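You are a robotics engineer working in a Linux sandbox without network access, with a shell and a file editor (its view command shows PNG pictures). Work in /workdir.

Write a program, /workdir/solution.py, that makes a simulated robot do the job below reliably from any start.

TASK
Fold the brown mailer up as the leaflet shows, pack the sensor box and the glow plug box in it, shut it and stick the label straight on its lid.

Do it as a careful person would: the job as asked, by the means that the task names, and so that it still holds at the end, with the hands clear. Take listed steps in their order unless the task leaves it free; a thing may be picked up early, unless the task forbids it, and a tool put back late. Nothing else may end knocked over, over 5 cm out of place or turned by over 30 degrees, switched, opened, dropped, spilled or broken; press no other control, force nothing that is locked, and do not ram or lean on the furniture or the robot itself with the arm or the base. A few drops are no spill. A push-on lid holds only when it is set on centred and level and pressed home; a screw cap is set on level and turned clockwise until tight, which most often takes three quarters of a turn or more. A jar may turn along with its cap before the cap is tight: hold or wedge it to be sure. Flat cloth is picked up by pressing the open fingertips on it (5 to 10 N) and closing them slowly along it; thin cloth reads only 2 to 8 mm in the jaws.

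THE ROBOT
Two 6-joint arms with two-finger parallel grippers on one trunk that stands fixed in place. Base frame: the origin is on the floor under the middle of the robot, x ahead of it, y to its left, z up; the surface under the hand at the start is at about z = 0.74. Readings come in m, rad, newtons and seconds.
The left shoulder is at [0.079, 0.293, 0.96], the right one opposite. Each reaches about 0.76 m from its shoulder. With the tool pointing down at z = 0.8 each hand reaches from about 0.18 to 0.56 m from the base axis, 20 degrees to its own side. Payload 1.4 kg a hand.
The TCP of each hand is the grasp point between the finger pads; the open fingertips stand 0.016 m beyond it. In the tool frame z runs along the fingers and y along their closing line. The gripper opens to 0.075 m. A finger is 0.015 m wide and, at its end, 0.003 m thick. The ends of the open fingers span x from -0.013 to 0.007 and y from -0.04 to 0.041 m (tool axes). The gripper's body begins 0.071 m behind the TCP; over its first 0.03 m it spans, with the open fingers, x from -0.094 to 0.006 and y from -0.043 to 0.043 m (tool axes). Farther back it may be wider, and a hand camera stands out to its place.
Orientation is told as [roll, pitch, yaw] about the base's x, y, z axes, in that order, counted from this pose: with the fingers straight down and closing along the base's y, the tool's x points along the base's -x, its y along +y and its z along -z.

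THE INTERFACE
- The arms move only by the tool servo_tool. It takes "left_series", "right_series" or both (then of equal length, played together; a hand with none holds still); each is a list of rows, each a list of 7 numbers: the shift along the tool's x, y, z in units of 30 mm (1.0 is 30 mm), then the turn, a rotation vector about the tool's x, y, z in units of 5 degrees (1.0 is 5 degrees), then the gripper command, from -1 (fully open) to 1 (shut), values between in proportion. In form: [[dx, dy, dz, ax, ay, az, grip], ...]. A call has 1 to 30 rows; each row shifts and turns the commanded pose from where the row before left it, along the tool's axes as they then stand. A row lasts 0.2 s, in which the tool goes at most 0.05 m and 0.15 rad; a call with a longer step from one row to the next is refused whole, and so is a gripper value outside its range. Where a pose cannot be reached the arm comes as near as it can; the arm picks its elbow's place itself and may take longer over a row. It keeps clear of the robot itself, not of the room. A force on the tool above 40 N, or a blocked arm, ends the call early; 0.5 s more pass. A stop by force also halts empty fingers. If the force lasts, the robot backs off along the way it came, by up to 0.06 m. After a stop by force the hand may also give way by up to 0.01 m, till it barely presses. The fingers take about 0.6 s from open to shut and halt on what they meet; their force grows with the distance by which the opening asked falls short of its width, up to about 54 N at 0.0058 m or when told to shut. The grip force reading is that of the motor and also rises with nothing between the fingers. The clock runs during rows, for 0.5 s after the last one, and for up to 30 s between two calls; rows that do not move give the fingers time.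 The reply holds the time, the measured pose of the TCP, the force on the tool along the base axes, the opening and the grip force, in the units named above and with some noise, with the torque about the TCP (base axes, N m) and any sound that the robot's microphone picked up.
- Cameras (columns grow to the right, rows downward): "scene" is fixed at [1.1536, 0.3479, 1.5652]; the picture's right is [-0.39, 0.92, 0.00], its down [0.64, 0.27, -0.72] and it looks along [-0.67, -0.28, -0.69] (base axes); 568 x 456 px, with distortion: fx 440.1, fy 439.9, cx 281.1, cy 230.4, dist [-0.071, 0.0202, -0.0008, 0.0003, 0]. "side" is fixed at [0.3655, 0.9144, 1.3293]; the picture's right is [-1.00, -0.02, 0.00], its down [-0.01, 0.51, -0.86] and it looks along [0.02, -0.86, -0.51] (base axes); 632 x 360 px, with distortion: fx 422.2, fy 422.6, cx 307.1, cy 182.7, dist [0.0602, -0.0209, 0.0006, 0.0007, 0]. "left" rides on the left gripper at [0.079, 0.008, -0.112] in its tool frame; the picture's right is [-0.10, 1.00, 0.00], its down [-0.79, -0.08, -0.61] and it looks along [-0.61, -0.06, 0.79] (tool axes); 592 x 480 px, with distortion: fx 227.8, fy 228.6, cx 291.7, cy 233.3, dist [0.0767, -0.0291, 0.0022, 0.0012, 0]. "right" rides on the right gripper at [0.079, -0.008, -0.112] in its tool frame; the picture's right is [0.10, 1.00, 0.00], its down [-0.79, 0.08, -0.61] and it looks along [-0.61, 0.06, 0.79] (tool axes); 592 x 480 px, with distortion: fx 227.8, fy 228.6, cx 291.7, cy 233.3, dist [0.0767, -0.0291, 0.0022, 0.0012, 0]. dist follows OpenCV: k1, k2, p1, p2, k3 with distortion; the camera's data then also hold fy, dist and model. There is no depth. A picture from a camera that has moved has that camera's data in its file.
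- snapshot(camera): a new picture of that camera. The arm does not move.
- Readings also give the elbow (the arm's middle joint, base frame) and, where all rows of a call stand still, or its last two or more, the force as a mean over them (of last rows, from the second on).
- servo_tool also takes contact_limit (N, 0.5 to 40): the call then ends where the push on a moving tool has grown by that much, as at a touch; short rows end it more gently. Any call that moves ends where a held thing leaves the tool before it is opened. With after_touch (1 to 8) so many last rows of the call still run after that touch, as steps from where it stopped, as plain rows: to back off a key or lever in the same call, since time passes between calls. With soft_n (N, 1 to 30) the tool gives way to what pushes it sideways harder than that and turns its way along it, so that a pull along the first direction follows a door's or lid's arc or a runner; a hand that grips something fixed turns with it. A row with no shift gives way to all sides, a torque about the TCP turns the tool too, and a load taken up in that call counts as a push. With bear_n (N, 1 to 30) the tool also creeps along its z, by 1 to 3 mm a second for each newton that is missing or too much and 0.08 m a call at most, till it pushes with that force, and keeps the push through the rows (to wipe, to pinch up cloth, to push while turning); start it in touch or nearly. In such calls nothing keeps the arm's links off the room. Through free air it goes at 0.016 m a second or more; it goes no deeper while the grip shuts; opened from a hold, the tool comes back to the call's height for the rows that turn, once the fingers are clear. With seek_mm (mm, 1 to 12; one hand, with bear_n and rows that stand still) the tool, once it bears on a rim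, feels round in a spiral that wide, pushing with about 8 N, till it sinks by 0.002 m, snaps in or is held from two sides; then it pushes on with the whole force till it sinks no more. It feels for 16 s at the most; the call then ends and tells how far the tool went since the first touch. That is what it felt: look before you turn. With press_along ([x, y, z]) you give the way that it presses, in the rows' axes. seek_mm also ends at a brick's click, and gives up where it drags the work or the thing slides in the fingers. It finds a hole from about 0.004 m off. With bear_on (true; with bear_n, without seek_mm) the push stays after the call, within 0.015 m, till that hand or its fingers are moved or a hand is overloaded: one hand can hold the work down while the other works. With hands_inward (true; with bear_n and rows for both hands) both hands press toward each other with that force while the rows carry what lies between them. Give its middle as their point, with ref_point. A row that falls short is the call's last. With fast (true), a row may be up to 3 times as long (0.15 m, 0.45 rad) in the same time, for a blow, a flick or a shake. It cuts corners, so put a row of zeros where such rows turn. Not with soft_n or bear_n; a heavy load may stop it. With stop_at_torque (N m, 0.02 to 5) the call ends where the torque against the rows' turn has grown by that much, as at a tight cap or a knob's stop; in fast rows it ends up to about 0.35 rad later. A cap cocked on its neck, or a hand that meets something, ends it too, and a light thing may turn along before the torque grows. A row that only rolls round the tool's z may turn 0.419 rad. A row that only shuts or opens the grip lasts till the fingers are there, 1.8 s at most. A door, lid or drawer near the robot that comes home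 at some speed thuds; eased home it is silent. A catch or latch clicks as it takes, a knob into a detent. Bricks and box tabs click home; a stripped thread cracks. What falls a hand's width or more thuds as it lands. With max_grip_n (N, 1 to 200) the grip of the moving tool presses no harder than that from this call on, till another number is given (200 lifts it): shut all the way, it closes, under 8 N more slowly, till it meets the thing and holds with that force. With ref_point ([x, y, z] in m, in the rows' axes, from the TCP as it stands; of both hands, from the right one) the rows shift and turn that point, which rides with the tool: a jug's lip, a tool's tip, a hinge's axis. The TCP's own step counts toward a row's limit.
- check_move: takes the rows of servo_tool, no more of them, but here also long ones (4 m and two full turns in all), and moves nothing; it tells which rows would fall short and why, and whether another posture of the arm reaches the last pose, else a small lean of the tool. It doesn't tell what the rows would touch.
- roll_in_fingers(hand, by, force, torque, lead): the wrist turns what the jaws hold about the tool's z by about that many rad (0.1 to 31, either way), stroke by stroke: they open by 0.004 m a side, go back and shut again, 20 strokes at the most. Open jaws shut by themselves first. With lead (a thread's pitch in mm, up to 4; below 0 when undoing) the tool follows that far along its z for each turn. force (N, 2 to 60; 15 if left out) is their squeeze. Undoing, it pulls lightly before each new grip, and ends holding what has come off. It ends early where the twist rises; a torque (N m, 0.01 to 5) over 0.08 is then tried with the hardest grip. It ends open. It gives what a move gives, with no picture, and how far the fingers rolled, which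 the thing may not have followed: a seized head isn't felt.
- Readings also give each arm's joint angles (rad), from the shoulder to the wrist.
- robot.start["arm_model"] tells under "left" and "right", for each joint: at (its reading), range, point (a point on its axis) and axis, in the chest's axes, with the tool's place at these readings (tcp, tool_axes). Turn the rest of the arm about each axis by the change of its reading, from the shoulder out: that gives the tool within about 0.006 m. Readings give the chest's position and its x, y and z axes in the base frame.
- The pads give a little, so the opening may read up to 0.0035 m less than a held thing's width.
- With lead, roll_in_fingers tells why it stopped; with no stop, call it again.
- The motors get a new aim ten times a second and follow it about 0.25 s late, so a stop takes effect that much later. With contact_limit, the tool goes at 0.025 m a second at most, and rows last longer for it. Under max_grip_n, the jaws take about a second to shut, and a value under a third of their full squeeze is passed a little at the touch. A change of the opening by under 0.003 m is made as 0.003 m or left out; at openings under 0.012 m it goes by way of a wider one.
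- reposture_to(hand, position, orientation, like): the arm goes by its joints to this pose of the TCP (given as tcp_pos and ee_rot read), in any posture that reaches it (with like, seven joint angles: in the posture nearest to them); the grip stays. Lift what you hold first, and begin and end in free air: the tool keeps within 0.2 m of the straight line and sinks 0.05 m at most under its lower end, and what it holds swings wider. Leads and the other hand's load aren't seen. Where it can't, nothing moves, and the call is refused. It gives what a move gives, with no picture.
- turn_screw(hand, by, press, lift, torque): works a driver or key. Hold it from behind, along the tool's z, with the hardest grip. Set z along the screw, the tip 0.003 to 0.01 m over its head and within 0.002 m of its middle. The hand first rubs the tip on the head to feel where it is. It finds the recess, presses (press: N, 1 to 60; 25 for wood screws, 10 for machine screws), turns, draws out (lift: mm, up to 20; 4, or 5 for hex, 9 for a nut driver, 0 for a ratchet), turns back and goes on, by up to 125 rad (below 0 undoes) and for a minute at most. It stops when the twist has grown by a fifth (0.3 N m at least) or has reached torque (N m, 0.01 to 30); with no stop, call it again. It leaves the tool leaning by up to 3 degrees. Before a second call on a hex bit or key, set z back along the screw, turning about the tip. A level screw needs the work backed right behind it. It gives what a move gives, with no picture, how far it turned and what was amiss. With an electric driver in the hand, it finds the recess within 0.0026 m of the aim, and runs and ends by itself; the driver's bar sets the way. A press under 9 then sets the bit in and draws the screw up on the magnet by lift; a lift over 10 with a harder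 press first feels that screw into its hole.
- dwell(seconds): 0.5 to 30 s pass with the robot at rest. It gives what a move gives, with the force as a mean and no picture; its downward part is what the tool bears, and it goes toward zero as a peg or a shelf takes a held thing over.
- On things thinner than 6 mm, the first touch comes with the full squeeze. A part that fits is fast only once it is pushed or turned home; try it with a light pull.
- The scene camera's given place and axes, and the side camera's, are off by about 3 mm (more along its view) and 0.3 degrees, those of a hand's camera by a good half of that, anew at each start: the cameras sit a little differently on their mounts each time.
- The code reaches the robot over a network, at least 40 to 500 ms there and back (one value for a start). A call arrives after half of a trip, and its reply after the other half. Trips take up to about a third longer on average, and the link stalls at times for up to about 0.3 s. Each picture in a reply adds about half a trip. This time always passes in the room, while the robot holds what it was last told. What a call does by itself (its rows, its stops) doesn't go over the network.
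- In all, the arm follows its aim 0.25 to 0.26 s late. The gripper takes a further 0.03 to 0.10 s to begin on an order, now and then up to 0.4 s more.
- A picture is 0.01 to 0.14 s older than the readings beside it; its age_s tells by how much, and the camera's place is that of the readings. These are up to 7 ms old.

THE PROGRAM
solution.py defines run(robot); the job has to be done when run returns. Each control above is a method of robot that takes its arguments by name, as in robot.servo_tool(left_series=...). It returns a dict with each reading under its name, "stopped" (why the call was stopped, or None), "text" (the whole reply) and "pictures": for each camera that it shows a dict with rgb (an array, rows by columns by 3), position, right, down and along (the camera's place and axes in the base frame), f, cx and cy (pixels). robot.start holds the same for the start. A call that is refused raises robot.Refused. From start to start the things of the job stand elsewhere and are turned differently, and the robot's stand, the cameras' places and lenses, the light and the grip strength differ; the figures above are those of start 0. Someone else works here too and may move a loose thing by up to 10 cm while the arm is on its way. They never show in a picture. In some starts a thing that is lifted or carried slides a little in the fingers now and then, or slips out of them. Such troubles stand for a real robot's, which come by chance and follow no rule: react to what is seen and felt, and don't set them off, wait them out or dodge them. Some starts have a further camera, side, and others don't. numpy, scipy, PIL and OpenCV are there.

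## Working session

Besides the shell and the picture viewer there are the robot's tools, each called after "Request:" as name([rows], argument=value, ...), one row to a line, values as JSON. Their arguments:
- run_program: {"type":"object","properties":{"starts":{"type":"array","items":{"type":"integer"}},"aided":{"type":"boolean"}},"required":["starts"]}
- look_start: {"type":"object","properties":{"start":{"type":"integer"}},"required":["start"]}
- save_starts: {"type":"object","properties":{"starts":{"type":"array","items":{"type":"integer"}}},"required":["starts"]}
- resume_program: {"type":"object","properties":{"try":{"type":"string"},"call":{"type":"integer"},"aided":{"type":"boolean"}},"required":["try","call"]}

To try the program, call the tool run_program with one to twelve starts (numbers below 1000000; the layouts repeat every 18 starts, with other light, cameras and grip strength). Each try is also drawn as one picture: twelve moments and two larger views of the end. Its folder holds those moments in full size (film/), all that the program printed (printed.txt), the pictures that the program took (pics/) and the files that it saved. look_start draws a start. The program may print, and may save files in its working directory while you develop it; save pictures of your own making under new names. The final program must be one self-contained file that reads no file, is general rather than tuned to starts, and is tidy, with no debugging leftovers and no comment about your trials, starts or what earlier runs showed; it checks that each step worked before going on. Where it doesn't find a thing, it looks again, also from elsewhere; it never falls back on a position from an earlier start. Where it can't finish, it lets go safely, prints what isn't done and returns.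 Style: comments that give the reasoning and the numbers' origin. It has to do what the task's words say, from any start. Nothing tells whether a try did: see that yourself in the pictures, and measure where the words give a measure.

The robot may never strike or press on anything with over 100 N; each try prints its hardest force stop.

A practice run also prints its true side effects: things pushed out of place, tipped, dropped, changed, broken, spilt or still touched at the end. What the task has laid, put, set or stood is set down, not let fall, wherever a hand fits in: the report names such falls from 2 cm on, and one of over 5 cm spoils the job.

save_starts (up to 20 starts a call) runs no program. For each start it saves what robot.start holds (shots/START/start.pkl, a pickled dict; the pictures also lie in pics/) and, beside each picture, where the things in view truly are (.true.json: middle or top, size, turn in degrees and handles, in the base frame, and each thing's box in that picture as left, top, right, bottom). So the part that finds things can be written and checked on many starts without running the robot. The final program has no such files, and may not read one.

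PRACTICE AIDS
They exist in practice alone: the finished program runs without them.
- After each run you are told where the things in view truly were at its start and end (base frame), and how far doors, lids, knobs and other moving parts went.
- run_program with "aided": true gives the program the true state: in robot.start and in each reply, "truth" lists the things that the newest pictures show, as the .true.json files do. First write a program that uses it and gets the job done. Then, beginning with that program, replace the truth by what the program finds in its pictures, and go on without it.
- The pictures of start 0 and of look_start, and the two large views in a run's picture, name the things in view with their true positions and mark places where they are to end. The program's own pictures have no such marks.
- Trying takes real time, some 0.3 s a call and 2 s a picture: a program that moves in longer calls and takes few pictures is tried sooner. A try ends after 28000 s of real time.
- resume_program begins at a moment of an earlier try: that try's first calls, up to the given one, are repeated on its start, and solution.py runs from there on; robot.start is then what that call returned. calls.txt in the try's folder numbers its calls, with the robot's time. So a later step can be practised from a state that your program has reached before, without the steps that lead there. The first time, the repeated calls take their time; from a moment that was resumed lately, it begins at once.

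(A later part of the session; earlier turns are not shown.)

```bash
cd /workdir && ls runs/084_start153 | head; grep -n "" runs/084_start153/full.txt | sed -n '/== laying/,$p' | cut -c1-330 | head -40; sed -n '930,980p' runs/084_start153/calls.txt | cut -c1-200
```

```text
calls.txt
film
film.png
full.txt
log.pkl
pics
printed.txt
solution.py
161:  == laying the label straight on the lid
162:[935 t=1303] label (509,-293,-128) err (-7,2,0)
163:[942 t=1314] label taken  w2.9/0.4 | (410,33,-109) lid=92 LW=98 RW=96
164:[944 t=1317] glance right 1 (403,37,-109) LW=90 RW=90  PLACE(-7,4,-0.5)
165:laying the label straight on the lid: the left hand cannot reach where it has to go
166:[952 t=1325] look 0.96 (416,-28,-122) lid=89 
167:[953 t=1329] PEER right [405.5 -44.8 809. ] True
168:[957 t=1329] look 0.92   PLACE(-6,3,0.4)
169:label on lid None
170:  == laying the label straight on the lid
171:  to [362.5 -20. ] -100 room 1.30
172:[960 t=1339] glance left 1   PLACE(-8,3,0.1)
173:[963 t=1343] glance right 1   PLACE(-6,4,0.3)
174:[973 t=1353] look 0.92 (337,-19,-98)   PLACE(-85,12,23.8)
175:[978 t=1364] PEER right [ 509. -293.  815.] True
176:[982 t=1369] PEER right [ 509. -293.  815.] True
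177:[986 t=1373] PEER right [ 509. -293.  815.] True
178:[990 t=1378] PEER right [ 372. -350.  740.] True
179:[994 t=1382] PEER right [ 372. -176.  740.] True
180:[999 t=1388] PEER right [ 372. -524.  740.] True
181:[1003 t=1392] PEER right [ 526. -350.  740.] True
182:[1008 t=1397] PEER right [ 526. -176.  740.] True
183:[1012 t=1401] PEER right [ 526. -524.  740.] True
184:[1016 t=1405] PEER right [ 372. -350.  740.] True
185:[1020 t=1412] PEER right [ 372. -176.  740.] True
186:[1024 t=1416] PEER right [ 372. -524.  740.] True
187:[1029 t=1421] PEER right [ 526. -350.  740.] True
188:[1034 t=1426] PEER right [ 526. -176.  740.] True
189:[1038 t=1430] PEER right [ 526. -524.  740.] True
190:[1043 t=1436] PEER right [ 372. -350.  740.] True
191:[1048 t=1441] PEER right [ 372. -176.  740.] True
192:[1053 t=1447] PEER right [ 372. -524.  740.] True
193:[1058 t=1452] PEER right [ 526. -350.  740.] True
194:[1062 t=1456] PEER right [ 526. -176.  740.] True
195:[1067 t=1465] PEER right [ 526. -524.  740.] True
196:laying the label straight on the lid: the feeder is nowhere to be seen
197:[1074 t=1465] look 0.99   PLACE(-8,3,-0.2)
198:[1075 t=1472] PEER right [334.4 -38.9 809. ] True
199:[1079 t=1472] look 0.98   PLACE(-8,3,-0.2)
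200:label on lid None
930 1299.5 s servo_tool
931 1300.7 s servo_tool
932 1303.4 s servo_tool
933 1303.6 s snapshot
934 1303.9 s snapshot
935 1304.3 s snapshot
936 1306.2 s servo_tool
937 1307.2 s servo_tool
938 1308.1 s servo_tool
939 1309.0 s servo_tool
940 1310.0 s servo_tool
941 1311.2 s servo_tool
942 1314.3 s servo_tool
943 1316.8 s servo_tool
944 1317.0 s snapshot
945 1318.1 s servo_tool
946 1319.0 s servo_tool
947 1321.5 s servo_tool
948 1324.9 s servo_tool
949 1325.1 s snapshot
950 1325.5 s snapshot
951 1325.8 s snapshot
952 1326.1 s snapshot
953 1329.1 s servo_tool
954 1329.3 s snapshot
955 1329.9 s snapshot
956 1330.3 s snapshot
957 1330.6 s snapshot
958 1336.5 s servo_tool
959 1339.2 s servo_tool
960 1339.4 s snapshot
961 1341.9 s servo_tool
962 1343.0 s servo_tool
963 1343.2 s snapshot
964 1345.6 s servo_tool
965 1348.6 s servo_tool
966 1349.5 s servo_tool
967 1350.4 s servo_tool
968 1351.4 s servo_tool
969 1353.4 s servo_tool
970 1353.6 s snapshot
971 1353.9 s snapshot
972 1354.2 s snapshot
973 1354.6 s snapshot
974 1360.7 s servo_tool
975 1360.9 s snapshot
976 1361.2 s snapshot
977 1361.7 s snapshot
978 1364.3 s servo_tool
979 1364.6 s snapshot
980 1364.9 s snapshot
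```

```bash
cd /workdir && cat src/75_handle.py
```

```text
# ------------------------------------------------------------------ holding and moving things

HOLD_N, DRAG_N, GENTLE_N = 25.0, 11.0, 9.0
NEAR_EDGE = 0.30                   # the table begins up to 0.28 m ahead of the robot
CLEAR_Y = 0.42                     # the blank and the hands sweep the table up to here
EASY_PLACE = np.array([0.42, 0.42, TABLE])      # there the left hand can take a box however it is turned
WORK_PLACES = grid_of(np.arange(0.35, 0.53, 0.0125), np.arange(-0.14, 0.29, 0.02), rad(np.arange(-130, 6, 5)))


class Handler(Watcher):
    """Holds, slides and carries the mailer and the boxes."""

    def __init__(self, robot):
        super().__init__(robot)
        self.taken_at = None    # where the left hand last lifted a box
        self.awkward = []       # places of the mailer at which the arms have got in each other's way in this step
        self.dice = np.random.default_rng(0)

    def whim(self):
        """A weight for a way of doing something: by chance once the arms have been blocked, so that the next try differs."""
        return self.dice.uniform(0.1, 1) if self.awkward else 1

    def go(self, hand, aim):
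        """Travels to an aim in the mailer's frame and makes sure that the mailer is still there."""
        self.reach(hand, aim.within(self.tracker.frame))
        self.confirm(hand)

    def come_back(self, hand, aim):
        """Returns to an aim in the base frame, if the hand has gone elsewhere to look or to make way."""
        if np.dot(gap(self.goal(hand), aim.at), [1, 0.1]) > 0.025:
            self.reach(hand, aim)

    def confirm(self, hand):
        before = self.tracker["mailer"][:3].copy()
        self.glance(hand)
        if way_length(way_between(before, self.tracker["mailer"][:3])) > 0.015:
            raise Moved("the mailer keeps moving")

    def roomiest(self, hand, aims):
        """The first of some aims in the mailer's frame that leaves room to the other arm, or else the best."""
        chain, poses = self.chains[hand], self.tracker.frame @ np.array([aim.at for aim in aims])
        between_arms = apart(arm_balls(chain, np.nan_to_num(chain.angles(poses)), 0), self.balls(OTHER[hand]))
        return aims[np.argmax(np.minimum(self.comfort(hand, poses, 0, self.things.values()), between_arms / 0.02).clip(max=1))]

    def trim(self, hand):
        """Takes out what friction leaves of a move; returns the force that this takes."""
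        self.drive(hand, [], limit=4, tolerance=0.0015)
        return self.arms[hand].push[:3]

    def arrive(self, hand, aim):
        self.move(hand, self.placed([aim]))
        return self.trim(hand)

    def pin(self, hand, aim, force=HOLD_N, way=0.06 * Z):
        """Presses the fingertips on the mailer, coming in from the given way."""
        self.go(hand, aim.moved(way))
        self.press(hand, aim.within(self.tracker.frame), force)

    def press(self, hand, aim, force):
        """Down by position first: force alone would bend the soft wrist and slide the tips."""
        self.move(hand, [aim.moved(0.008 * Z)])
        trim = self.trim(hand) * [1, 1, 0]
        self.lean_on(hand, aim.moved(-0.006 * Z).pushing(trim), aim, force)

    def lean_on(self, hand, first, aim, force):
        """The joints' friction adds to the force that is read, so the robot may stop; then less has to do."""
        for share in (1, 0.7, 0.5):
            if self.move(hand, [first, aim.pushing(-share * force * Z)], 0.06):
                return

    def let_go(self, hand, *way):
        here = Aim(self.goal(hand))
        self.move(hand, [here, here.moved(0.01 * Z)] + [here.moved(self.tracker.frame[:3, :3] @ step) for step in way], 0.12)

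    def release(self, hand, width=0.034, distance=0.06):
        here = Aim(self.goal(hand))
        self.move(hand, [here], 0.1)
        self.grip(hand, width, max_grip_n=200)
        self.move(hand, [backed(here, distance)])

    def ease(self, hand, aims):
        """Goes back with a springy flap: the force is gone by the third aim."""
        force = self.arms[hand].push[:3]
        self.move(hand, [aim.pushing(force * max(0, 1 - (i + 1) / 3)) for i, aim in enumerate(self.placed(aims))], 0.12)

    def pinch(self, hand, grasp, distance, near):
        """Takes a standing panel between the jaws, lining them up just before it."""
        self.go(hand, backed(grasp, distance))
        self.arrive(hand, backed(grasp, near))
        self.arrive(hand, grasp)
        self.grip(hand, 0)

    def clamp(self, hand, wall):
        """Holds the mailer down by its front wall, kept upright, or by a finished side wall."""
        if self.clamped == (hand, wall):
            return
        self.unclamp()
        if wall == "front":
            self.pinch(hand, front_grasp(OTHER[hand], self.angle("front"), width=30), 0.05, 0.028)
        else:
            self.pinch(hand, side_grasp(hand, 42, width=34), 0.06, 0.04)
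        self.clamped = hand, wall
        held, = self.placed([clamp_aim(hand, wall)])
        self.lean_on(hand, held, held, HOLD_N)
        if wall == "front":
            self.tracker.expect("front", 90, 3)

    def unclamp(self):
        if self.clamped:
            hand, self.clamped = self.clamped[0], None
            self.release(hand)
            self.glance(hand)

    # -------------------------------------------------------------- finding room

    def mailer_gap(self, places):
        """How far the mailer, folded as it is now, would be from the other things at these places."""
        poses = panel_poses(np.r_[0, 0, 0, self.tracker["mailer"][3:]])
        rim = np.vstack([apply(poses[name], OUTLINES[name]) for name in NAMES]) - TABLE * Z
        rim = rim[np.linalg.norm(rim[:, :2], axis=1) > 0.1][::2]
        return clearance((apply(frame_at(places), rim), 0), self.things.values())

    def room(self, places, needs):
        """The least comfort of some (hand, aim) pairs with the mailer at each of these places."""
        score, frames = np.full(len(places), 1.3), frame_at(places)
        for place in self.awkward:
            score = np.minimum(score, 0.2 + way_length(way_between(place, places)) / 0.06)
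        for hand, aim in needs:
            keep = np.flatnonzero(score > 0)
            poses = frames[keep] @ aim.at
            on_table = 1 + (poses[:, 0, 3] - NEAR_EDGE) / 0.03 + 99 * (aim.at[2, 3] > 0.01)
            push = np.hstack([frames[keep, :3, :3] @ part for part in aim.push.reshape(2, 3)]) if aim.push.any() else None
            score[keep] = np.min([score[keep], on_table, self.comfort(hand, poses, aim.width, self.things.values(), push=push, frames=frames[keep])], 0)
        return score

    def room_here(self, needs):
        return self.room(self.tracker["mailer"][None, :3], needs)[0]

    def choose_place(self, needs, *later):
        """The place with most room for a step, and for as many later ones as can be; and that room."""
        now = self.tracker["mailer"][:3]
        places = np.vstack([now, WORK_PLACES])
        score = self.room(places, needs)
        places, score = places[score > 0], score[score > 0]
        score = np.minimum(score, self.mailer_gap(places) / 0.02)
        if not (score > 0.05).any():
            raise Failed("there is no room to work on the mailer")
        worth, lasting = np.interp(score, [-9, 0.8, 1.3], [-9, 0.8, 1]) - 0.4 * way_length(way_between(now, places)), score
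        for more in later:
            lasting = np.minimum(lasting, self.room(places, more))
            worth = worth + np.interp(lasting, [0.5, 0.8, 1.3], [0, 0.15, 0.2])
        return places[np.argmax(worth)], score[np.argmax(worth)]

    def next_leg(self, place):
        """The first straight stretch of a way to a place on which the mailer keeps clear of things."""
        now = self.tracker["mailer"][:3]
        short = way_between(now, place)
        ends, vias = [], []
        for change in (short, short - [0, 0, 2 * np.pi * np.sign(short[2])])[:1 + (abs(short[2]) > rad(100))]:
            middle = grid_of(np.arange(0.3, 0.53, 0.03), np.arange(-0.06, 0.25, 0.04), now[2] + change[2] * np.array([0, 0.5, 1]))
            vias += [now + change, *middle]
            ends += [now + change] * (1 + len(middle))
        vias, ends = np.array(vias), np.array(ends)
        length = way_length(vias - now) + way_length(ends - vias) + 0.03 * (vias != ends).any(1)
        wanted, best = min(0.02, self.mailer_gap(np.array([now, place])).min() - 0.004), (-np.inf,)
        for i in np.argsort(length):
            if way_length(vias[i] - now) > 0.025 or i == 0:
                spare = self.mailer_gap(np.vstack([np.linspace(now, vias[i], 14), np.linspace(vias[i], ends[i], 14)])).min() - wanted
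                best = max(best, (min(spare, 0) - 0.01 * length[i], i))
                if spare >= 0:
                    break
        change = vias[best[1]] - now
        return change / np.ceil(abs(change[2]) / rad(65) + 1e-6)     # a wrist can follow about that far

    def settle(self, needs, *later):
        """Moves the mailer until the hands have room for a step."""
        if self.room_here(needs) > 0.6:
            return
        for tries in range(10):
            (place, best), now = self.choose_place(needs, *later), self.tracker["mailer"][:3]
            if self.room_here(needs) > (0.6 - 0.05 * tries) * min(1, best) and way_length(way_between(now, place)) < 0.03:
                return
            self.unclamp()
            self.trace(f"to {place[:2] * 1000} {deg(place[2]):.0f} room {best:.2f}")
            change = self.next_leg(place)
            shifts = [self.carry] if self.angle("front") > 65 and self.angle("lid") < 45 else [self.drag, partial(self.drag, detour=0)]
            if not any(shift(change * share) for share in (1, 0.5, 0.25) for shift in shifts):
                if self.room_here(needs) > 0.15:
                    return
                raise Failed("the hands cannot move the mailer where it is needed")
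            self.look()
        raise Failed("the mailer does not stay where it is needed")

    def drag(self, change, detour=1):
        """Slides the mailer by x, y, yaw under a fingertip of each hand; False if they cannot reach."""
        state = self.tracker["mailer"].copy()
        # Fingertips creep over the card by about a fifth of their way, and lose the first few mm.
        places = state[:3] + np.linspace(0, 1.17 + 0.006 / way_length(change), 7)[:, None] * change
        # They slip when they turn it on the spot, but not while it slides: so it is taken aside and back.
        aside = detour * np.interp(0.3 * abs(change[2]) - np.linalg.norm(change[:2]), [0, 0.01, 0.07], [0, 0.02, 0.035])
        middles = places[3] + aside * np.array([heading(a) for a in rad(np.arange(0, 360, 45))])
        middle = middles[np.argmax(3 * np.minimum(self.mailer_gap(middles), 0.03) - np.linalg.norm(middles[:, :2] - WORK_PLACES[:, :2].mean(0), axis=1))]
        frames = frame_at(places + np.bartlett(7)[:, None] * (middle - places[3]))
        poses = panel_poses(state)
        if self.angle("lid") > 80:
            spots, flat, standing = [mm(x, y, 69) for x in (-62, 62) for y in (-25, 0, 25)], ["lid"], []
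        else:
            flat = [name for name in NAMES if poses[name][2, 2] > 0.998]
            standing = panel_blocks(state, [name for name in NAMES if poses[name][2, 2] < 0.9])
            spots = [mm(x, y, 2.8) for x in (-55, 0, 55) for y in (-85, 0, 88, 173, 245)] + [mm(x, 0, 2.8) for x in (-195, -125, 125, 195)]
        ground = [(back, low - 0.02 * Z, high + 0.02 * Z) for back, low, high in panel_blocks(state, flat)]
        options = {hand: [] for hand in HANDS}
        for hand in HANDS:
            chain = self.chains[hand]
            for spot in spots:
                point = apply(frames[3], spot)
                # A finger that creeps off the card's edge would jam on the table.
                creep = 0.3 * (apply(frames[-1], spot) - apply(frames[0], spot)) @ frames[3, :3, :3]
                around = apply(frames[0], spot + creep + 0.012 * np.array([X, -X, Y, -Y]))
                if clearance((around[:, None], 0), ground).max() > 0.002 or clearance((apply(frames[0], [spot]), 0), ground) > 0:
                    continue
                home = (chain.point[0] - point) * [1, 1, 0]
                sliding = unit(np.gradient(apply(frames, [spot])[:, 0], axis=0)) * (np.arange(7) > 0)[:, None]
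                push = np.c_[DRAG_N * (0.4 * sliding - Z), np.zeros((7, 3))]
                for camera, lean, toward in [(camera, *way) for camera in (0, 60, -60)
                                             for way in ((0, home), (25, home), (25, -SIDE[hand] * Y))]:
                    path = frames @ inverse(frames[3]) @ tool(point, turn(Z * rad(camera)) @ home, lean, toward)
                    score = self.comfort(hand, path, 0, self.things.values(), push=push, frames=frames).min()
                    if score > 0.4 and path[:, 0, 3].min() > NEAR_EDGE - 0.06 * (spot[2] < 0.01):
                        balls = arm_balls(chain, chain.angles(path), 0)
                        score = min(score, clearance((balls[0][0], balls[1]), standing) / 0.025)
                        options[hand].append((score, self.whim(), path, balls))
        best = (0, None)
        for pair in product(*options.values()):
            scores, whims, paths, balls = zip(*pair)
            score = min(*scores, np.interp(gap(paths[0][0], paths[1][0])[0], [0, 0.1, 0.35], [0, 0.6, 1.2]))
            if (score - 0.4) * min(whims) > best[0]:
                score = min(score, apart(*balls).min() / (0.1 if self.awkward else 0.06))
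                best = max(best, ((score - 0.4) * min(whims), paths), key=lambda option: option[0])
        if best[1] is None:
            return False
        for hand, path in zip(HANDS, best[1]):
            self.go(hand, Aim(inverse(frames[0]) @ shifted(path[0], 0.04 * Z), 0.004))
        paths = {hand: self.tracker.frame @ inverse(frames[0]) @ path for hand, path in zip(HANDS, best[1])}
        self.come_back("left", Aim(shifted(paths["left"][0], 0.04 * Z)))
        self.move_both({hand: [Aim(shifted(path[0], 0.008 * Z)), Aim(path[0], force=-DRAG_N * Z)] for hand, path in paths.items()}, 0.08)
        # The table's friction, about 0.4 of the push, is made up for ahead of time.
        self.move_both({hand: [Aim(B, force=DRAG_N * (0.4 * unit((B - A)[:3, 3]) - Z)) for A, B in zip(path, path[1:])]
                        for hand, path in paths.items()}, 0.08)
        for _ in range(3):
            if max(np.linalg.norm(self.behind(hand)[:2]) for hand in HANDS) < 0.008:
                break
            with suppress(Failed):
                self.move_both({hand: [Aim(path[-1], force=self.arms[hand].push[:3] + 0.7 * self.correction(hand, np.array([X, Y])))]
                                for hand, path in paths.items()})
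        ends = {hand: Aim(pose(self.tip(hand)[:3, 3], self.goal(hand)[:3, :3])) for hand in HANDS}
        self.move_both({hand: [end.pushing(-DRAG_N * Z), end, end.moved(0.05 * Z)] for hand, end in ends.items()}, 0.1)
        self.tracker.expect_place(state[:3] + change, 0.02)
        return True

    def carry(self, change):
        """Moves the mailer by x, y, yaw by its front wall; False if no hand can."""
        wall, places = self.angle("front"), self.tracker["mailer"][:3] + np.linspace(0, 1, 7)[:, None] * change
        frames = frame_at(places)
        panels = panel_blocks(self.tracker["mailer"], [name for name in NAMES if name != "front"])

        def score(way):
            hand, grasp = way
            entry = frames[0] @ np.array([grasp.at, backed(grasp, 0.05).at])
            return min(self.comfort(hand, frames @ grasp.at, 0, self.things.values(), frames=frames).min(),
                       self.comfort(hand, entry, grasp.width, panels, 0.008).min(), 1.2 - abs(grasp.at[0, 2]) / 2)

        hand, grasp = max(((hand, front_grasp(side, wall, x, lean, 30)) for hand in HANDS for side in HANDS
                           for x, lean in [*grid_of((-44, -26, 26), (0, 16, 32)), (-62, 45), (-70, 55)]),
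                          key=lambda way: (score(way) - 0.35) * self.whim())
        if score((hand, grasp)) < 0.35:
            return False
        self.park(OTHER[hand])
        self.pinch(hand, grasp, 0.05, 0.025)
        grasp = Aim(grasp.at)
        self.move(hand, [grasp.moved(0.01 * Z).within(frame) for frame in frames], 0.06)
        self.tracker.expect_place(places[-1], 0.006)
        self.arrive(hand, grasp)
        self.release(hand, 0.03, 0.05)
        return True

    # -------------------------------------------------------------- the boxes

    def box_way(self, name):
        """How the left hand best takes a box from the table: comfort, flip and lean."""
        back, low, high = self.things[name]
        others = [thing for thing in self.obstacles() if thing is not self.things[name]]

        def score(flip, lean):
            grasp = box_grasp(flip, lean).within(inverse(back))
            poses = np.array([aim.at for aim in (grasp.moved(0.008 * Z), backed(grasp, 0.06), grasp.moved(0.04 * Z))])
            return min(1, self.comfort("left", poses, 2 * high[1] + 0.03, others, 0.008).min()) - lean / 100

        return max((score(flip, lean), flip, lean) for flip in (1, -1) for lean in (0, 10, 20, 30))

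    def nudge(self, name):
        """Pushes a box that cannot be taken where it lies toward a better place, square on one of its sides."""
        frame, half = inverse(self.things[name][0]), BOXES[name] / 2
        others = [thing for thing in self.obstacles() if thing is not self.things[name]]
        home, wanted = self.chains["left"].point[0] - frame[:3, 3], EASY_PLACE - frame[:3, 3]
        best = (0, None)
        for side, camera, lean, length in grid_of(*[rad([0, 90, 180, 270])] * 2, [0, 25, 40, 52, 64], [0.03, 0.06, 0.11]):
            way, spare = frame[:3, :3] @ heading(side), 0.012 + 0.011 * np.tan(rad(lean))
            if way @ unit(wanted) < 0.4 or length > max(0.06, way @ wanted / 2):
                continue
            point = frame[:3, 3] - (np.abs(heading(side)) @ half + spare) * way + 0.01 * Z
            # Two fingertips side by side push straighter; one behind the other, they reach 3 cm farther.
            # A hand that lies flat to reach far has to right itself on the way in.
            first, last = (Aim(tool(point + d * way, turn(Z * camera) @ way, max(min(lean, 40), lean - 130 * d), home), 0.02 * abs(np.cos(camera)))
                           for d in (0, spare + length))
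            aims = [first.moved(0.035 * Z), first, last]
            score = min(self.comfort("left", np.array([aim.at for aim in aims]), first.width, others + [TABLE_TOP], 0.006).min(),
                        0.8 + 10 * first.width, 0.5 + clearance((frame[None, :3, 3] + length * way, half[0]), others) / 0.1)
            best = max(best, (score * (way @ unit(wanted) + 8 * length - lean / 400) * self.whim(), aims), key=lambda option: option[0])
        if best[1] is None:
            raise Failed(f"the {name} lies out of reach")
        above, first, last = best[1]
        if self.box_change(name, above) is not None:
            self.move("left", [first, last, last.moved(0.05 * Z)], 0.07)
            self.find_box(name)

    def box_change(self, name, aim):
        """Goes to an aim over a box for a closer look: the small motion that corrects its place, or None if it is elsewhere."""
        back = self.things[name][0]
        self.reach("left", aim)
        self.find_box(name)
        if name in self.packed:
            raise Moved(f"the {name} lies in the mailer")
        self.come_back("left", aim)
        change = place_of(back @ inverse(self.things[name][0]))
        change[2] = wrap(change[2], np.pi)      # a box looks the same from both ends
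        return inverse(back) @ shifted(frame_at(change), -TABLE * Z) @ back if way_length(change) < 0.02 else None

    def holds(self, name):
        """Whether the left jaws stand as wide as the box is, or as it is high if it has been tipped over."""
        return np.abs(self.width("left") - BOXES[name][1:]).min() < 0.007

    def take(self, name):
        """The left hand lifts a box off the table; returns the lean that it holds it with."""
        for _ in range(6):
            score, flip, lean = self.box_way(name)
            if score < 0.1:
                self.nudge(name)
                continue
            back, _, high = self.things[name]
            grasp = box_grasp(flip, lean, 2 * high[1] + 0.03).within(inverse(back))
            change = self.box_change(name, backed(grasp, 0.06))
            if change is None:
                continue
            grasp = grasp.within(change)
            for aim in (backed(grasp, 0.025), grasp):
                self.move("left", [aim])
                self.trim("left")
            self.grip("left", 0, max_grip_n=GENTLE_N)
            self.taken_at = Aim(grasp.at)
            if self.holds(name) and self.move("left", [self.taken_at.moved(0.02 * Z)], 0.08) and self.holds(name):
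                middle = np.linspace(-1, 1, 5)[:, None] * (high[0] - 0.01) * X + 0.014 * Z
                self.arms["left"].load = np.c_[apply(inverse(box_grasp(flip, lean).at), middle), np.full(5, 0.016)]
                del self.things[name]
                self.trace(f"taken {flip} {lean}")
                return lean
            self.release("left", grasp.width)
        raise Failed(f"the {name} cannot be picked up")

    def unload(self):
        self.arms["left"].load, self.let_go_at = NO_LOAD, np.r_[self.tip("left")[:2, 3], TABLE]

    def check_load(self, arrived):
        """Makes sure that the box is still in the jaws after a move, which may have been stopped."""
        if not arrived:
            self.grip("left", 0)    # jaws that have just lost the box are still on their way
        if self.width("left") < 0.012:
            self.unload()
            raise Moved("the box has slipped out of the hand")
        return arrived

    def bear(self, aim):
        """Carries the box in the left hand to an aim in the base frame."""
        if not any(self.check_load(self.reach("left", aim)) for _ in range(2)):
            raise Failed("the left arm is held up")

    def lower(self, aim):
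        self.check_load(self.move("left", [aim], 0.08))
        self.trim("left")
        self.check_load(True)

    def put_down(self, aim, spare, distance):
        """Lowers the box onto what is under it, opens by that much and backs off."""
        self.lower(backed(aim, 0.002))
        self.move("left", [backed(aim, -0.002)])
        self.grip("left", min(FULL_OPENING, self.width("left") + spare), max_grip_n=200)
        self.unload()
        self.move("left", [backed(aim, distance)], 0.1)

    def withdraw(self):
        """A box in the hand first goes back to where it came from."""
        if len(self.arms["left"].load):
            with suppress(Failed):
                self.bear(self.taken_at.moved(0.02 * Z))
                self.put_down(self.taken_at, 0.025, 0.06)
        super().withdraw()

    def aside(self, name):
        """Whether a box lies out of the way of the folding."""
        if name not in self.things:
            return name in self.packed
        back, low, high = self.things[name]
        return apply(inverse(back), grid_of(*zip(low, high)))[:, 1].min() > CLEAR_Y

    def set_aside(self, name):
        lean = self.take(name)
        spots = frame_at(grid_of(np.arange(0.32, 0.56, 0.015), np.arange(0.45, 0.53, 0.015), rad(np.arange(-180, 180, 30))))
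        axis = np.linspace(-0.5, 0.5, 5)[:, None] * (BOXES[name][0] - 0.02) * spots[:, None, :3, 0] + spots[:, None, :3, 3]
        half, grasp = BOXES[name][1] / 2, box_grasp(1, lean)
        score = np.min([self.comfort("left", spots @ aim.at, FULL_OPENING, self.things.values(), 0.012) for aim in (grasp, backed(grasp, 0.06))]
                       + [clearance((axis, half), self.obstacles() + self.off_table) / 0.025, (axis[..., 0].min(1) - NEAR_EDGE) / 0.02,
                          (axis[..., 1].min(1) - half - CLEAR_Y) / 0.025], 0)
        down = grasp.within(spots[np.argmax(np.minimum(score, 1) - spots[:, 0, 3])])
        self.bear(down.moved(0.02 * Z))
        self.put_down(down, 0.025, 0.06)
```

```bash
cd /workdir && cat src/70_watch.py
```

```text
# ------------------------------------------------------------------ looking about

NEARBY = grid_of(*[np.arange(-0.12, 0.13, 0.03)] * 2, rad(np.arange(-45, 46, 15)))    # someone may move a thing by 10 cm
INSIDE = grid_of(np.arange(-0.045, 0.05, 0.015), np.arange(-0.036, 0.04, 0.012), rad(np.arange(-90, 90, 15)))
# Poses of the left hand over the blank's middle that turn each joint well: place, camera's heading, lean, its heading.
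CALIBRATION = [(mm(0, 40, 150), 180, 0, 0), (mm(20, 40, 110), 130, 35, 130), (mm(0, 70, 120), 80, 20, 160),
               (mm(40, 80, 110), 160, 45, 75), (mm(-30, 40, 110), 220, 35, 120), (mm(0, 120, 100), 170, 25, -110)]
RESTS = {hand: Aim(tool([0.30, -0.33 * SIDE[hand], 0.95], -X)) for hand in HANDS}      # out of the way, before each shoulder


class Watcher(Rig):
    """Knows where everything is, and moves the hands between those things."""

    def __init__(self, robot):
        super().__init__(robot)
        self.things = {}        # blocks of what stands on the table beside the mailer
        self.packed = {}        # boxes in the mailer: x, y, yaw in its frame
        self.clamped = None     # (hand, wall) while a hand holds the mailer by a wall
        self.off_table = []     # blocks of the air beyond the table's near and left edge
        self.let_go_at = None   # where a box last left the hand
        self.tints = {}         # how bright and warm the table looks to each camera

    def trace(self, *a, **k):
        pass

    def view(self, camera, picture=None):
        """Takes a picture and works out what the robot and the other things hide in it."""
        picture = picture or self.robot.snapshot(camera=camera)["pictures"][camera]
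        arm = self.arms.get(camera)
        view = View(camera, picture, self.joints(camera), arm.bend(), np.linalg.norm(arm.push[:3])) if arm else View(camera, picture)
        self.tracker.place(view)
        balls = []
        for hand in HANDS:
            q = self.joints(hand) - self.arms[hand].bend()
            centres, radii = self.balls(hand, q, self.width(hand))
            points = self.chains[hand].links(q)[1]
            balls += [(centres, radii + (0.002 if hand == camera else 0.007)), (np.linspace(points[0], points[2], 10), np.full(10, 0.055))]
        view.hide_robot(*(np.concatenate(part) for part in zip(*balls)))
        view.hide(self.things.values())
        if camera not in self.tints:
            table = grid_of(np.arange(0.3, 0.6, 0.01), np.arange(-0.45, 0.45, 0.01), [TABLE])
            uv = view.project(table)
            light, warmth = (view.pick(image, uv[view.shows(table, uv)]) for image in (view.light, view.warmth))
            lit = np.percentile(light, 70)
            self.tints[camera] = lit, np.median(warmth[light >= lit])
        view.balance(*self.tints[camera])
        return view

    def angle(self, crease):
        return self.tracker.angle(crease)

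    def placed(self, aims):
        return [aim.within(self.tracker.frame) for aim in aims]

    def obstacles(self):
        return panel_blocks(self.tracker["mailer"]) + list(self.things.values())

    def comfort(self, hand, poses, width, obstacles, room=0.025, push=None, frames=None):
        """1 or more where a hand can well take a pose, and push there; 0 or less where it cannot.

        With the mailer's frame for each pose, the forearm also has to clear the lid."""
        chain = self.chains[hand]
        q = chain.angles(poses)
        balls = arm_balls(chain, np.nan_to_num(q), width or 0)
        q = q - self.tracker[hand][:6]
        # At 35 degrees the elbow has 5 mm of reach left, at 60 degrees 30 mm.
        scores = [chain.margin(q) / 0.35, (np.nan_to_num(deg(q[:, 2])) - 35) / 25,
                  clearance(balls, TRUNK) / 0.03, clearance(balls, obstacles) / room]
        if frames is not None and self.angle("back") > 45:
            lid = panel_blocks(self.tracker["mailer"], ("lid", "tuck", "left wing", "right wing"))
            lid = [(back @ self.tracker.frame @ inverse(frames), low, high) for back, low, high in lid]
            to_lid = clearance((balls[0][:, balls[1] == LINK_RADIUS], LINK_RADIUS), lid)
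            scores.append(np.interp(to_lid, [-0.025, 0, 0.013], [0, 0.5, 1.3]))     # it springs back from a nudge
        if push is not None:
            q = q + (push[:, None] @ chain.jacobian(q))[:, 0] * (1 / STIFFNESS + FLEX)
            scores.append(clearance(arm_balls(chain, np.nan_to_num(q), width or 0), TRUNK) / 0.025)
        return np.min(scores, 0)

    def reach(self, hand, aim):
        """Travels to an aim in the base frame; an idle other hand makes way if it has to."""
        obstacles = self.obstacles() + [TABLE_TOP]
        try:
            return self.travel(hand, aim, obstacles)
        except Blocked:
            if self.arms[OTHER[hand]].push.any():
                raise
            self.travel(OTHER[hand], RESTS[OTHER[hand]], obstacles)
            return self.travel(hand, aim, obstacles)

    def park(self, hand):
        if gap(self.goal(hand), RESTS[hand].at)[0] > 0.02:
            self.reach(hand, RESTS[hand])

    def park_both(self):
        for hand in HANDS:
            with suppress(Failed):
                self.park(hand)

    def withdraw(self):
        """Takes both hands off the work, from wherever a step has ended."""
        self.clamped = None
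        for hand in sorted(HANDS, key=lambda hand: np.linalg.norm(self.arms[hand].push)):
            arm = self.arms[hand]
            if clearance(self.balls(hand), self.obstacles() + [TABLE_TOP]) > 0.015 and not arm.push.any():
                continue
            with suppress(Failed):
                self.play({hand: [np.r_[self.joints(hand) - arm.bend(), np.zeros(6), arm.width]] * 4})
                arm.load = NO_LOAD
                self.grip(hand, min(FULL_OPENING, self.width(hand) + 0.012), max_grip_n=200)
            for way in (-0.06 * self.goal(hand)[:3, 2], 0.06 * Z):
                with suppress(Failed):
                    self.move(hand, [Aim(self.goal(hand)).moved(way)], 0.08)
                    break

    def peer(self, hand, target, bearings, rises, distance):
        """Brings a hand's camera to that distance from a point, from the roomiest of these directions (degrees)."""
        chain, poses = self.chains[hand], []
        # The fingers fill the picture from 32 degrees off their own direction on; 15 is the middle of the rest.
        seat = pose(mm(79, -8 * SIDE[hand], -128), turn(-rad(15) * Y))
        for bearing in rad(bearings):
            for rise in rad(rises):
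                out = np.cos(rise) * heading(bearing) + np.sin(rise) * Z
                camera = tool(target + distance * out, heading(bearing), 90 - deg(rise))
                poses += [camera @ pose(R=turn(Z * roll)) @ inverse(seat) for roll in rad(np.arange(0, 360, 20))]
        q = np.nan_to_num(chain.angles(np.array(poses)))
        score = np.minimum(self.comfort(hand, np.array(poses), 0, self.obstacles() + [TABLE_TOP], 0.04),
                           apart(arm_balls(chain, q, 0), self.balls(OTHER[hand])) / 0.06)
        best = np.argmax(np.minimum(score, 1) - 0.03 * np.abs(q - self.arms[hand].q).sum(1))
        if score[best] < 0.5:
            return False
        try:
            return self.reach(hand, Aim(poses[best], 0))
        except Failed:
            return False

    # -------------------------------------------------------------- the mailer

    def views(self, *cameras):
        return [self.view(camera) for camera in (*self.fixed_cameras, *(cameras or HANDS))]

    def glance(self, hand):
        """A picture from where a hand has just come to; the other cameras help if the mailer is not as expected."""
        self.tracker.loosen(0.0015, 1)
        if self.tracker.follow([self.view(hand)], enough=0.7) <= 0.7:
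            self.tracker.loosen(0.005, 2.5)
            if self.tracker.follow(self.views(), self.tracker["mailer"][:3] + NEARBY) <= POOR_FIT:
                raise Moved("the mailer is not where it was")

    def look(self):
        """Brings the mailer's model up to date, looking again from elsewhere while any of it is in doubt.

        Returns the last pictures."""
        self.tracker.loosen(0.004, 2.5)
        for tries in range(5):
            views = self.views()
            fit = self.tracker.follow(views, self.tracker["mailer"][:3] + NEARBY if tries < 2 else HAUNTS["mailer"])
            panel = next((crease for crease in CREASES if self.tracker.doubt(crease) > SURE), "floor")
            self.trace(f"look {fit:.2f} {panel}")
            if fit > (0.68 if tries < 2 else POOR_FIT) and (panel == "floor" or tries >= 2):
                return views
            if fit <= POOR_FIT:
                self.withdraw()
                self.tracker.loosen(0.01, 7)
                if tries == 0:
                    self.park_both()
                    continue
            frames = self.tracker.frames
            target = apply(frames[NAMES.index(panel)], OUTLINES[panel].mean(0))
            free = sorted((hand for hand in HANDS if not self.arms[hand].push.any()), key=lambda hand: (hand in panel) == tries % 2)
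            rises = (35, 50) if tries % 2 else (60, 78)
            bearings = [b for b in range(0, 360, 30) if panel_hits(
                frames, target + 0.3 * heading(rad(b)) + 0.3 * np.tan(rad(rises[0])) * Z, target[None]).min() > -0.005]
            any(self.peer(hand, target, bearings or [180], rises, 0.24 if fit > POOR_FIT else 0.4) for hand in free)
        raise Failed("the mailer cannot be made out")

    def calibrate(self, hand):
        """Pictures of the flat blank from six postures show the arm's errors to about 1 mm. Returns them."""
        chain, flip, views = self.chains[hand], np.array([1, -SIDE[hand], 1]), []
        for offset, camera, lean, toward in CALIBRATION:
            # Where a pose over the blank is too tight, one nearer to the arm's own ground does as well.
            middles = np.linspace(self.tracker.frame[:3, 3], flip * [0.37, 0.12, TABLE + 0.02], 8)
            poses = np.array([tool(m + flip * offset, flip * heading(rad(camera)), lean, flip * heading(rad(toward))) for m in middles])
            with suppress(Failed):
                self.reach(hand, Aim(poses[np.argmax(self.comfort(hand, poses, 0, self.obstacles(), 0.04).clip(max=0.7))], 0))
                views.append(self.view(hand))
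                self.tracker.follow(views[-1:])
        self.park(hand)
        return views

    # -------------------------------------------------------------- the other things

    def measure_table(self, views):
        """Finds the table's near left corner. Beyond its edges, a blue leg could pass for a box."""
        xs, ys = np.arange(0.6, 0.1, -0.005), np.arange(-0.4, 0.9, 0.005)
        cells, votes = grid_of(xs, ys, [TABLE]), 0
        for view in views:
            uv = view.project(cells)
            votes = votes + view.shows(cells, uv) * view.pick(table_top(view), uv)
        near, left, _ = cells[np.argmax(votes.reshape(len(ys), -1).cumsum(0).cumsum(1))]
        self.trace(f"table {near:.3f} {left:.3f}")
        self.off_table = [block(pose(TABLE * Z), [-1, -1, -0.01], [near, 1, 0.025]), block(pose(TABLE * Z), [-1, left, -0.01], [1, 2, 0.025])]

    def spot(self, name, views, places):
        """The frame of a thing on the table, if the pictures show it."""
        others = panel_blocks(self.tracker["mailer"]) + self.off_table + [thing for key, thing in self.things.items() if key != name]
        for view in views:
            view.hide(others)
        return SHAPES[name].find(views, places)

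    def spot_on_mailer(self, name, views, height, screens):
        """The x, y, yaw in the mailer's frame of a thing at that height over its floor, if the pictures show it."""
        for view in views:
            view.hide(panel_blocks(self.tracker["mailer"], screens) + [self.things["easel"]])
        frame = SHAPES[name].find(views, INSIDE, shifted(self.tracker.frame, (height - TABLE) * Z))
        if frame is None:
            return None
        x, y, yaw = place_of(inverse(self.tracker.frame) @ frame)
        return np.array([x, y, wrap(yaw, np.pi)]) if abs(x) < 0.065 and abs(y) < 0.045 else None

    def seek(self, name, hand, notice, views=None):
        """Takes pictures until notice finds a thing in them: from here, from above where it should be, and all round."""
        if notice(views or self.views(hand)):
            return
        low, high = HAUNTS[name].min(0), HAUNTS[name].max(0)
        last = inverse(self.things[name][0])[:3, 3] if name in self.things else self.let_go_at
        likely = [] if last is None else [(last, (50, 70))]
        if name in BOXES and self.angle("left outer") > 60:
            likely += [(self.tracker.frame[:3, 3], (76, 86))]
        around = [(np.r_[(low + (high - low) * [x, y, 0])[:2], TABLE], (40, 55, 70)) for x in (0.3, 0.65) for y in (0.5, 0.8, 0.2)]
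        for targets in (likely, around):
            # Glare and what stands in the way change with the side that one looks from.
            for bearings in ((150, 180, 210), (30, 60, 90, 120), (240, 270, 300, 330)):
                for target, rises in targets:
                    if self.peer(hand, target, bearings, rises, 0.3) and notice(self.views(hand)):
                        return
        raise Failed(f"the {name} is nowhere to be seen")

    def notice_box(self, name, views):
        place = self.spot_on_mailer(name, views, CARD, CREASES) if self.angle("left outer") > 60 else None
        if place is not None:
            self.packed[name] = place
            self.things.pop(name, None)
            return True
        frame = self.spot(name, views, HAUNTS[name])
        if frame is not None:
            self.things[name] = SHAPES[name].block(frame)
        return frame is not None

    def notice_label(self, views):
        """Finds the feeder, and on one of its four sides the label."""
        feeder = self.spot("feeder", views, HAUNTS["feeder"])
        frames = [inverse(self.things["feeder"][0])] if "feeder" in self.things else []
        if feeder is not None:
            frames += [feeder @ pose(R=turn(Z * a)) @ LABEL_ON_FEEDER for a in rad([0, 90, 180, 270])]
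        label = SHAPES["label"].find(views, np.array([place_of(frame) for frame in frames]), pose(0.075 * Z)) if frames else None
        if label is not None:
            self.things["feeder"] = block(label, mm(-62, -42, -75), mm(62, 105, 12))
        return label is not None

    def notice_easel(self, views):
        frame = self.spot("easel", views, HAUNTS["easel"])
        if frame is not None:
            self.things["easel"] = block(frame @ SHAPES["easel"].seat, mm(0, -210, -150), mm(10, 210, 150))
        return frame is not None

    def find_box(self, name, views=None):
        self.seek(name, "left", partial(self.notice_box, name), views)

    def find_label(self, views=None):
        self.seek("feeder", "right", self.notice_label, views)

    def review(self):
        """Looks at what a step has left: the mailer, a box that was let go, and boxes that have been moved."""
        views = self.look()
        for name in BOXES:
            if name in self.things:
                last = inverse(self.things[name][0])
                frame = self.spot(name, views, HAUNTS[name][np.linalg.norm(HAUNTS[name][:, :2] - last[:2, 3], axis=1) < 0.13])
                if frame is not None and gap(frame, last)[0] > 0.04:     # half hidden, a box may seem 3 cm off
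                    self.things[name] = SHAPES[name].block(frame)
            elif name not in self.packed:
                self.find_box(name, views)

    def survey(self):
        """Finds everything on the table, in the first pictures and with the hands drawn aside, and calibrates the arms."""
        self.tracker.locked = set(CREASES)
        self.tracker.expect_place(HAUNTS["mailer"].mean(0), 0.1)
        views = [self.view(camera, picture) for camera, picture in self.robot.start["pictures"].items()]
        self.park_both()
        views += self.views()
        # The hands' cameras are some degrees off as yet, so the fixed ones are asked first.
        fixed = [view for view in views if view.camera not in HANDS]
        if all(self.tracker.follow(some, HAUNTS["mailer"], 0.6) <= 0.6 for some in (fixed, views)):
            self.look()
        views = [view for view in views if view.camera not in HANDS or self.tracker.follow([view]) > POOR_FIT]
        self.seek("easel", "right", self.notice_easel, views)
        self.notice_label(views)
        self.park_both()
        left_views, right_views = (self.calibrate(hand) for hand in HANDS)
        for view in views + left_views + right_views:
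            self.tracker.place(view)
        self.measure_table(views + left_views + right_views)
        self.find_label(views)
        for name in BOXES:
            self.find_box(name, views + left_views)
        self.tracker.locked = set()
```

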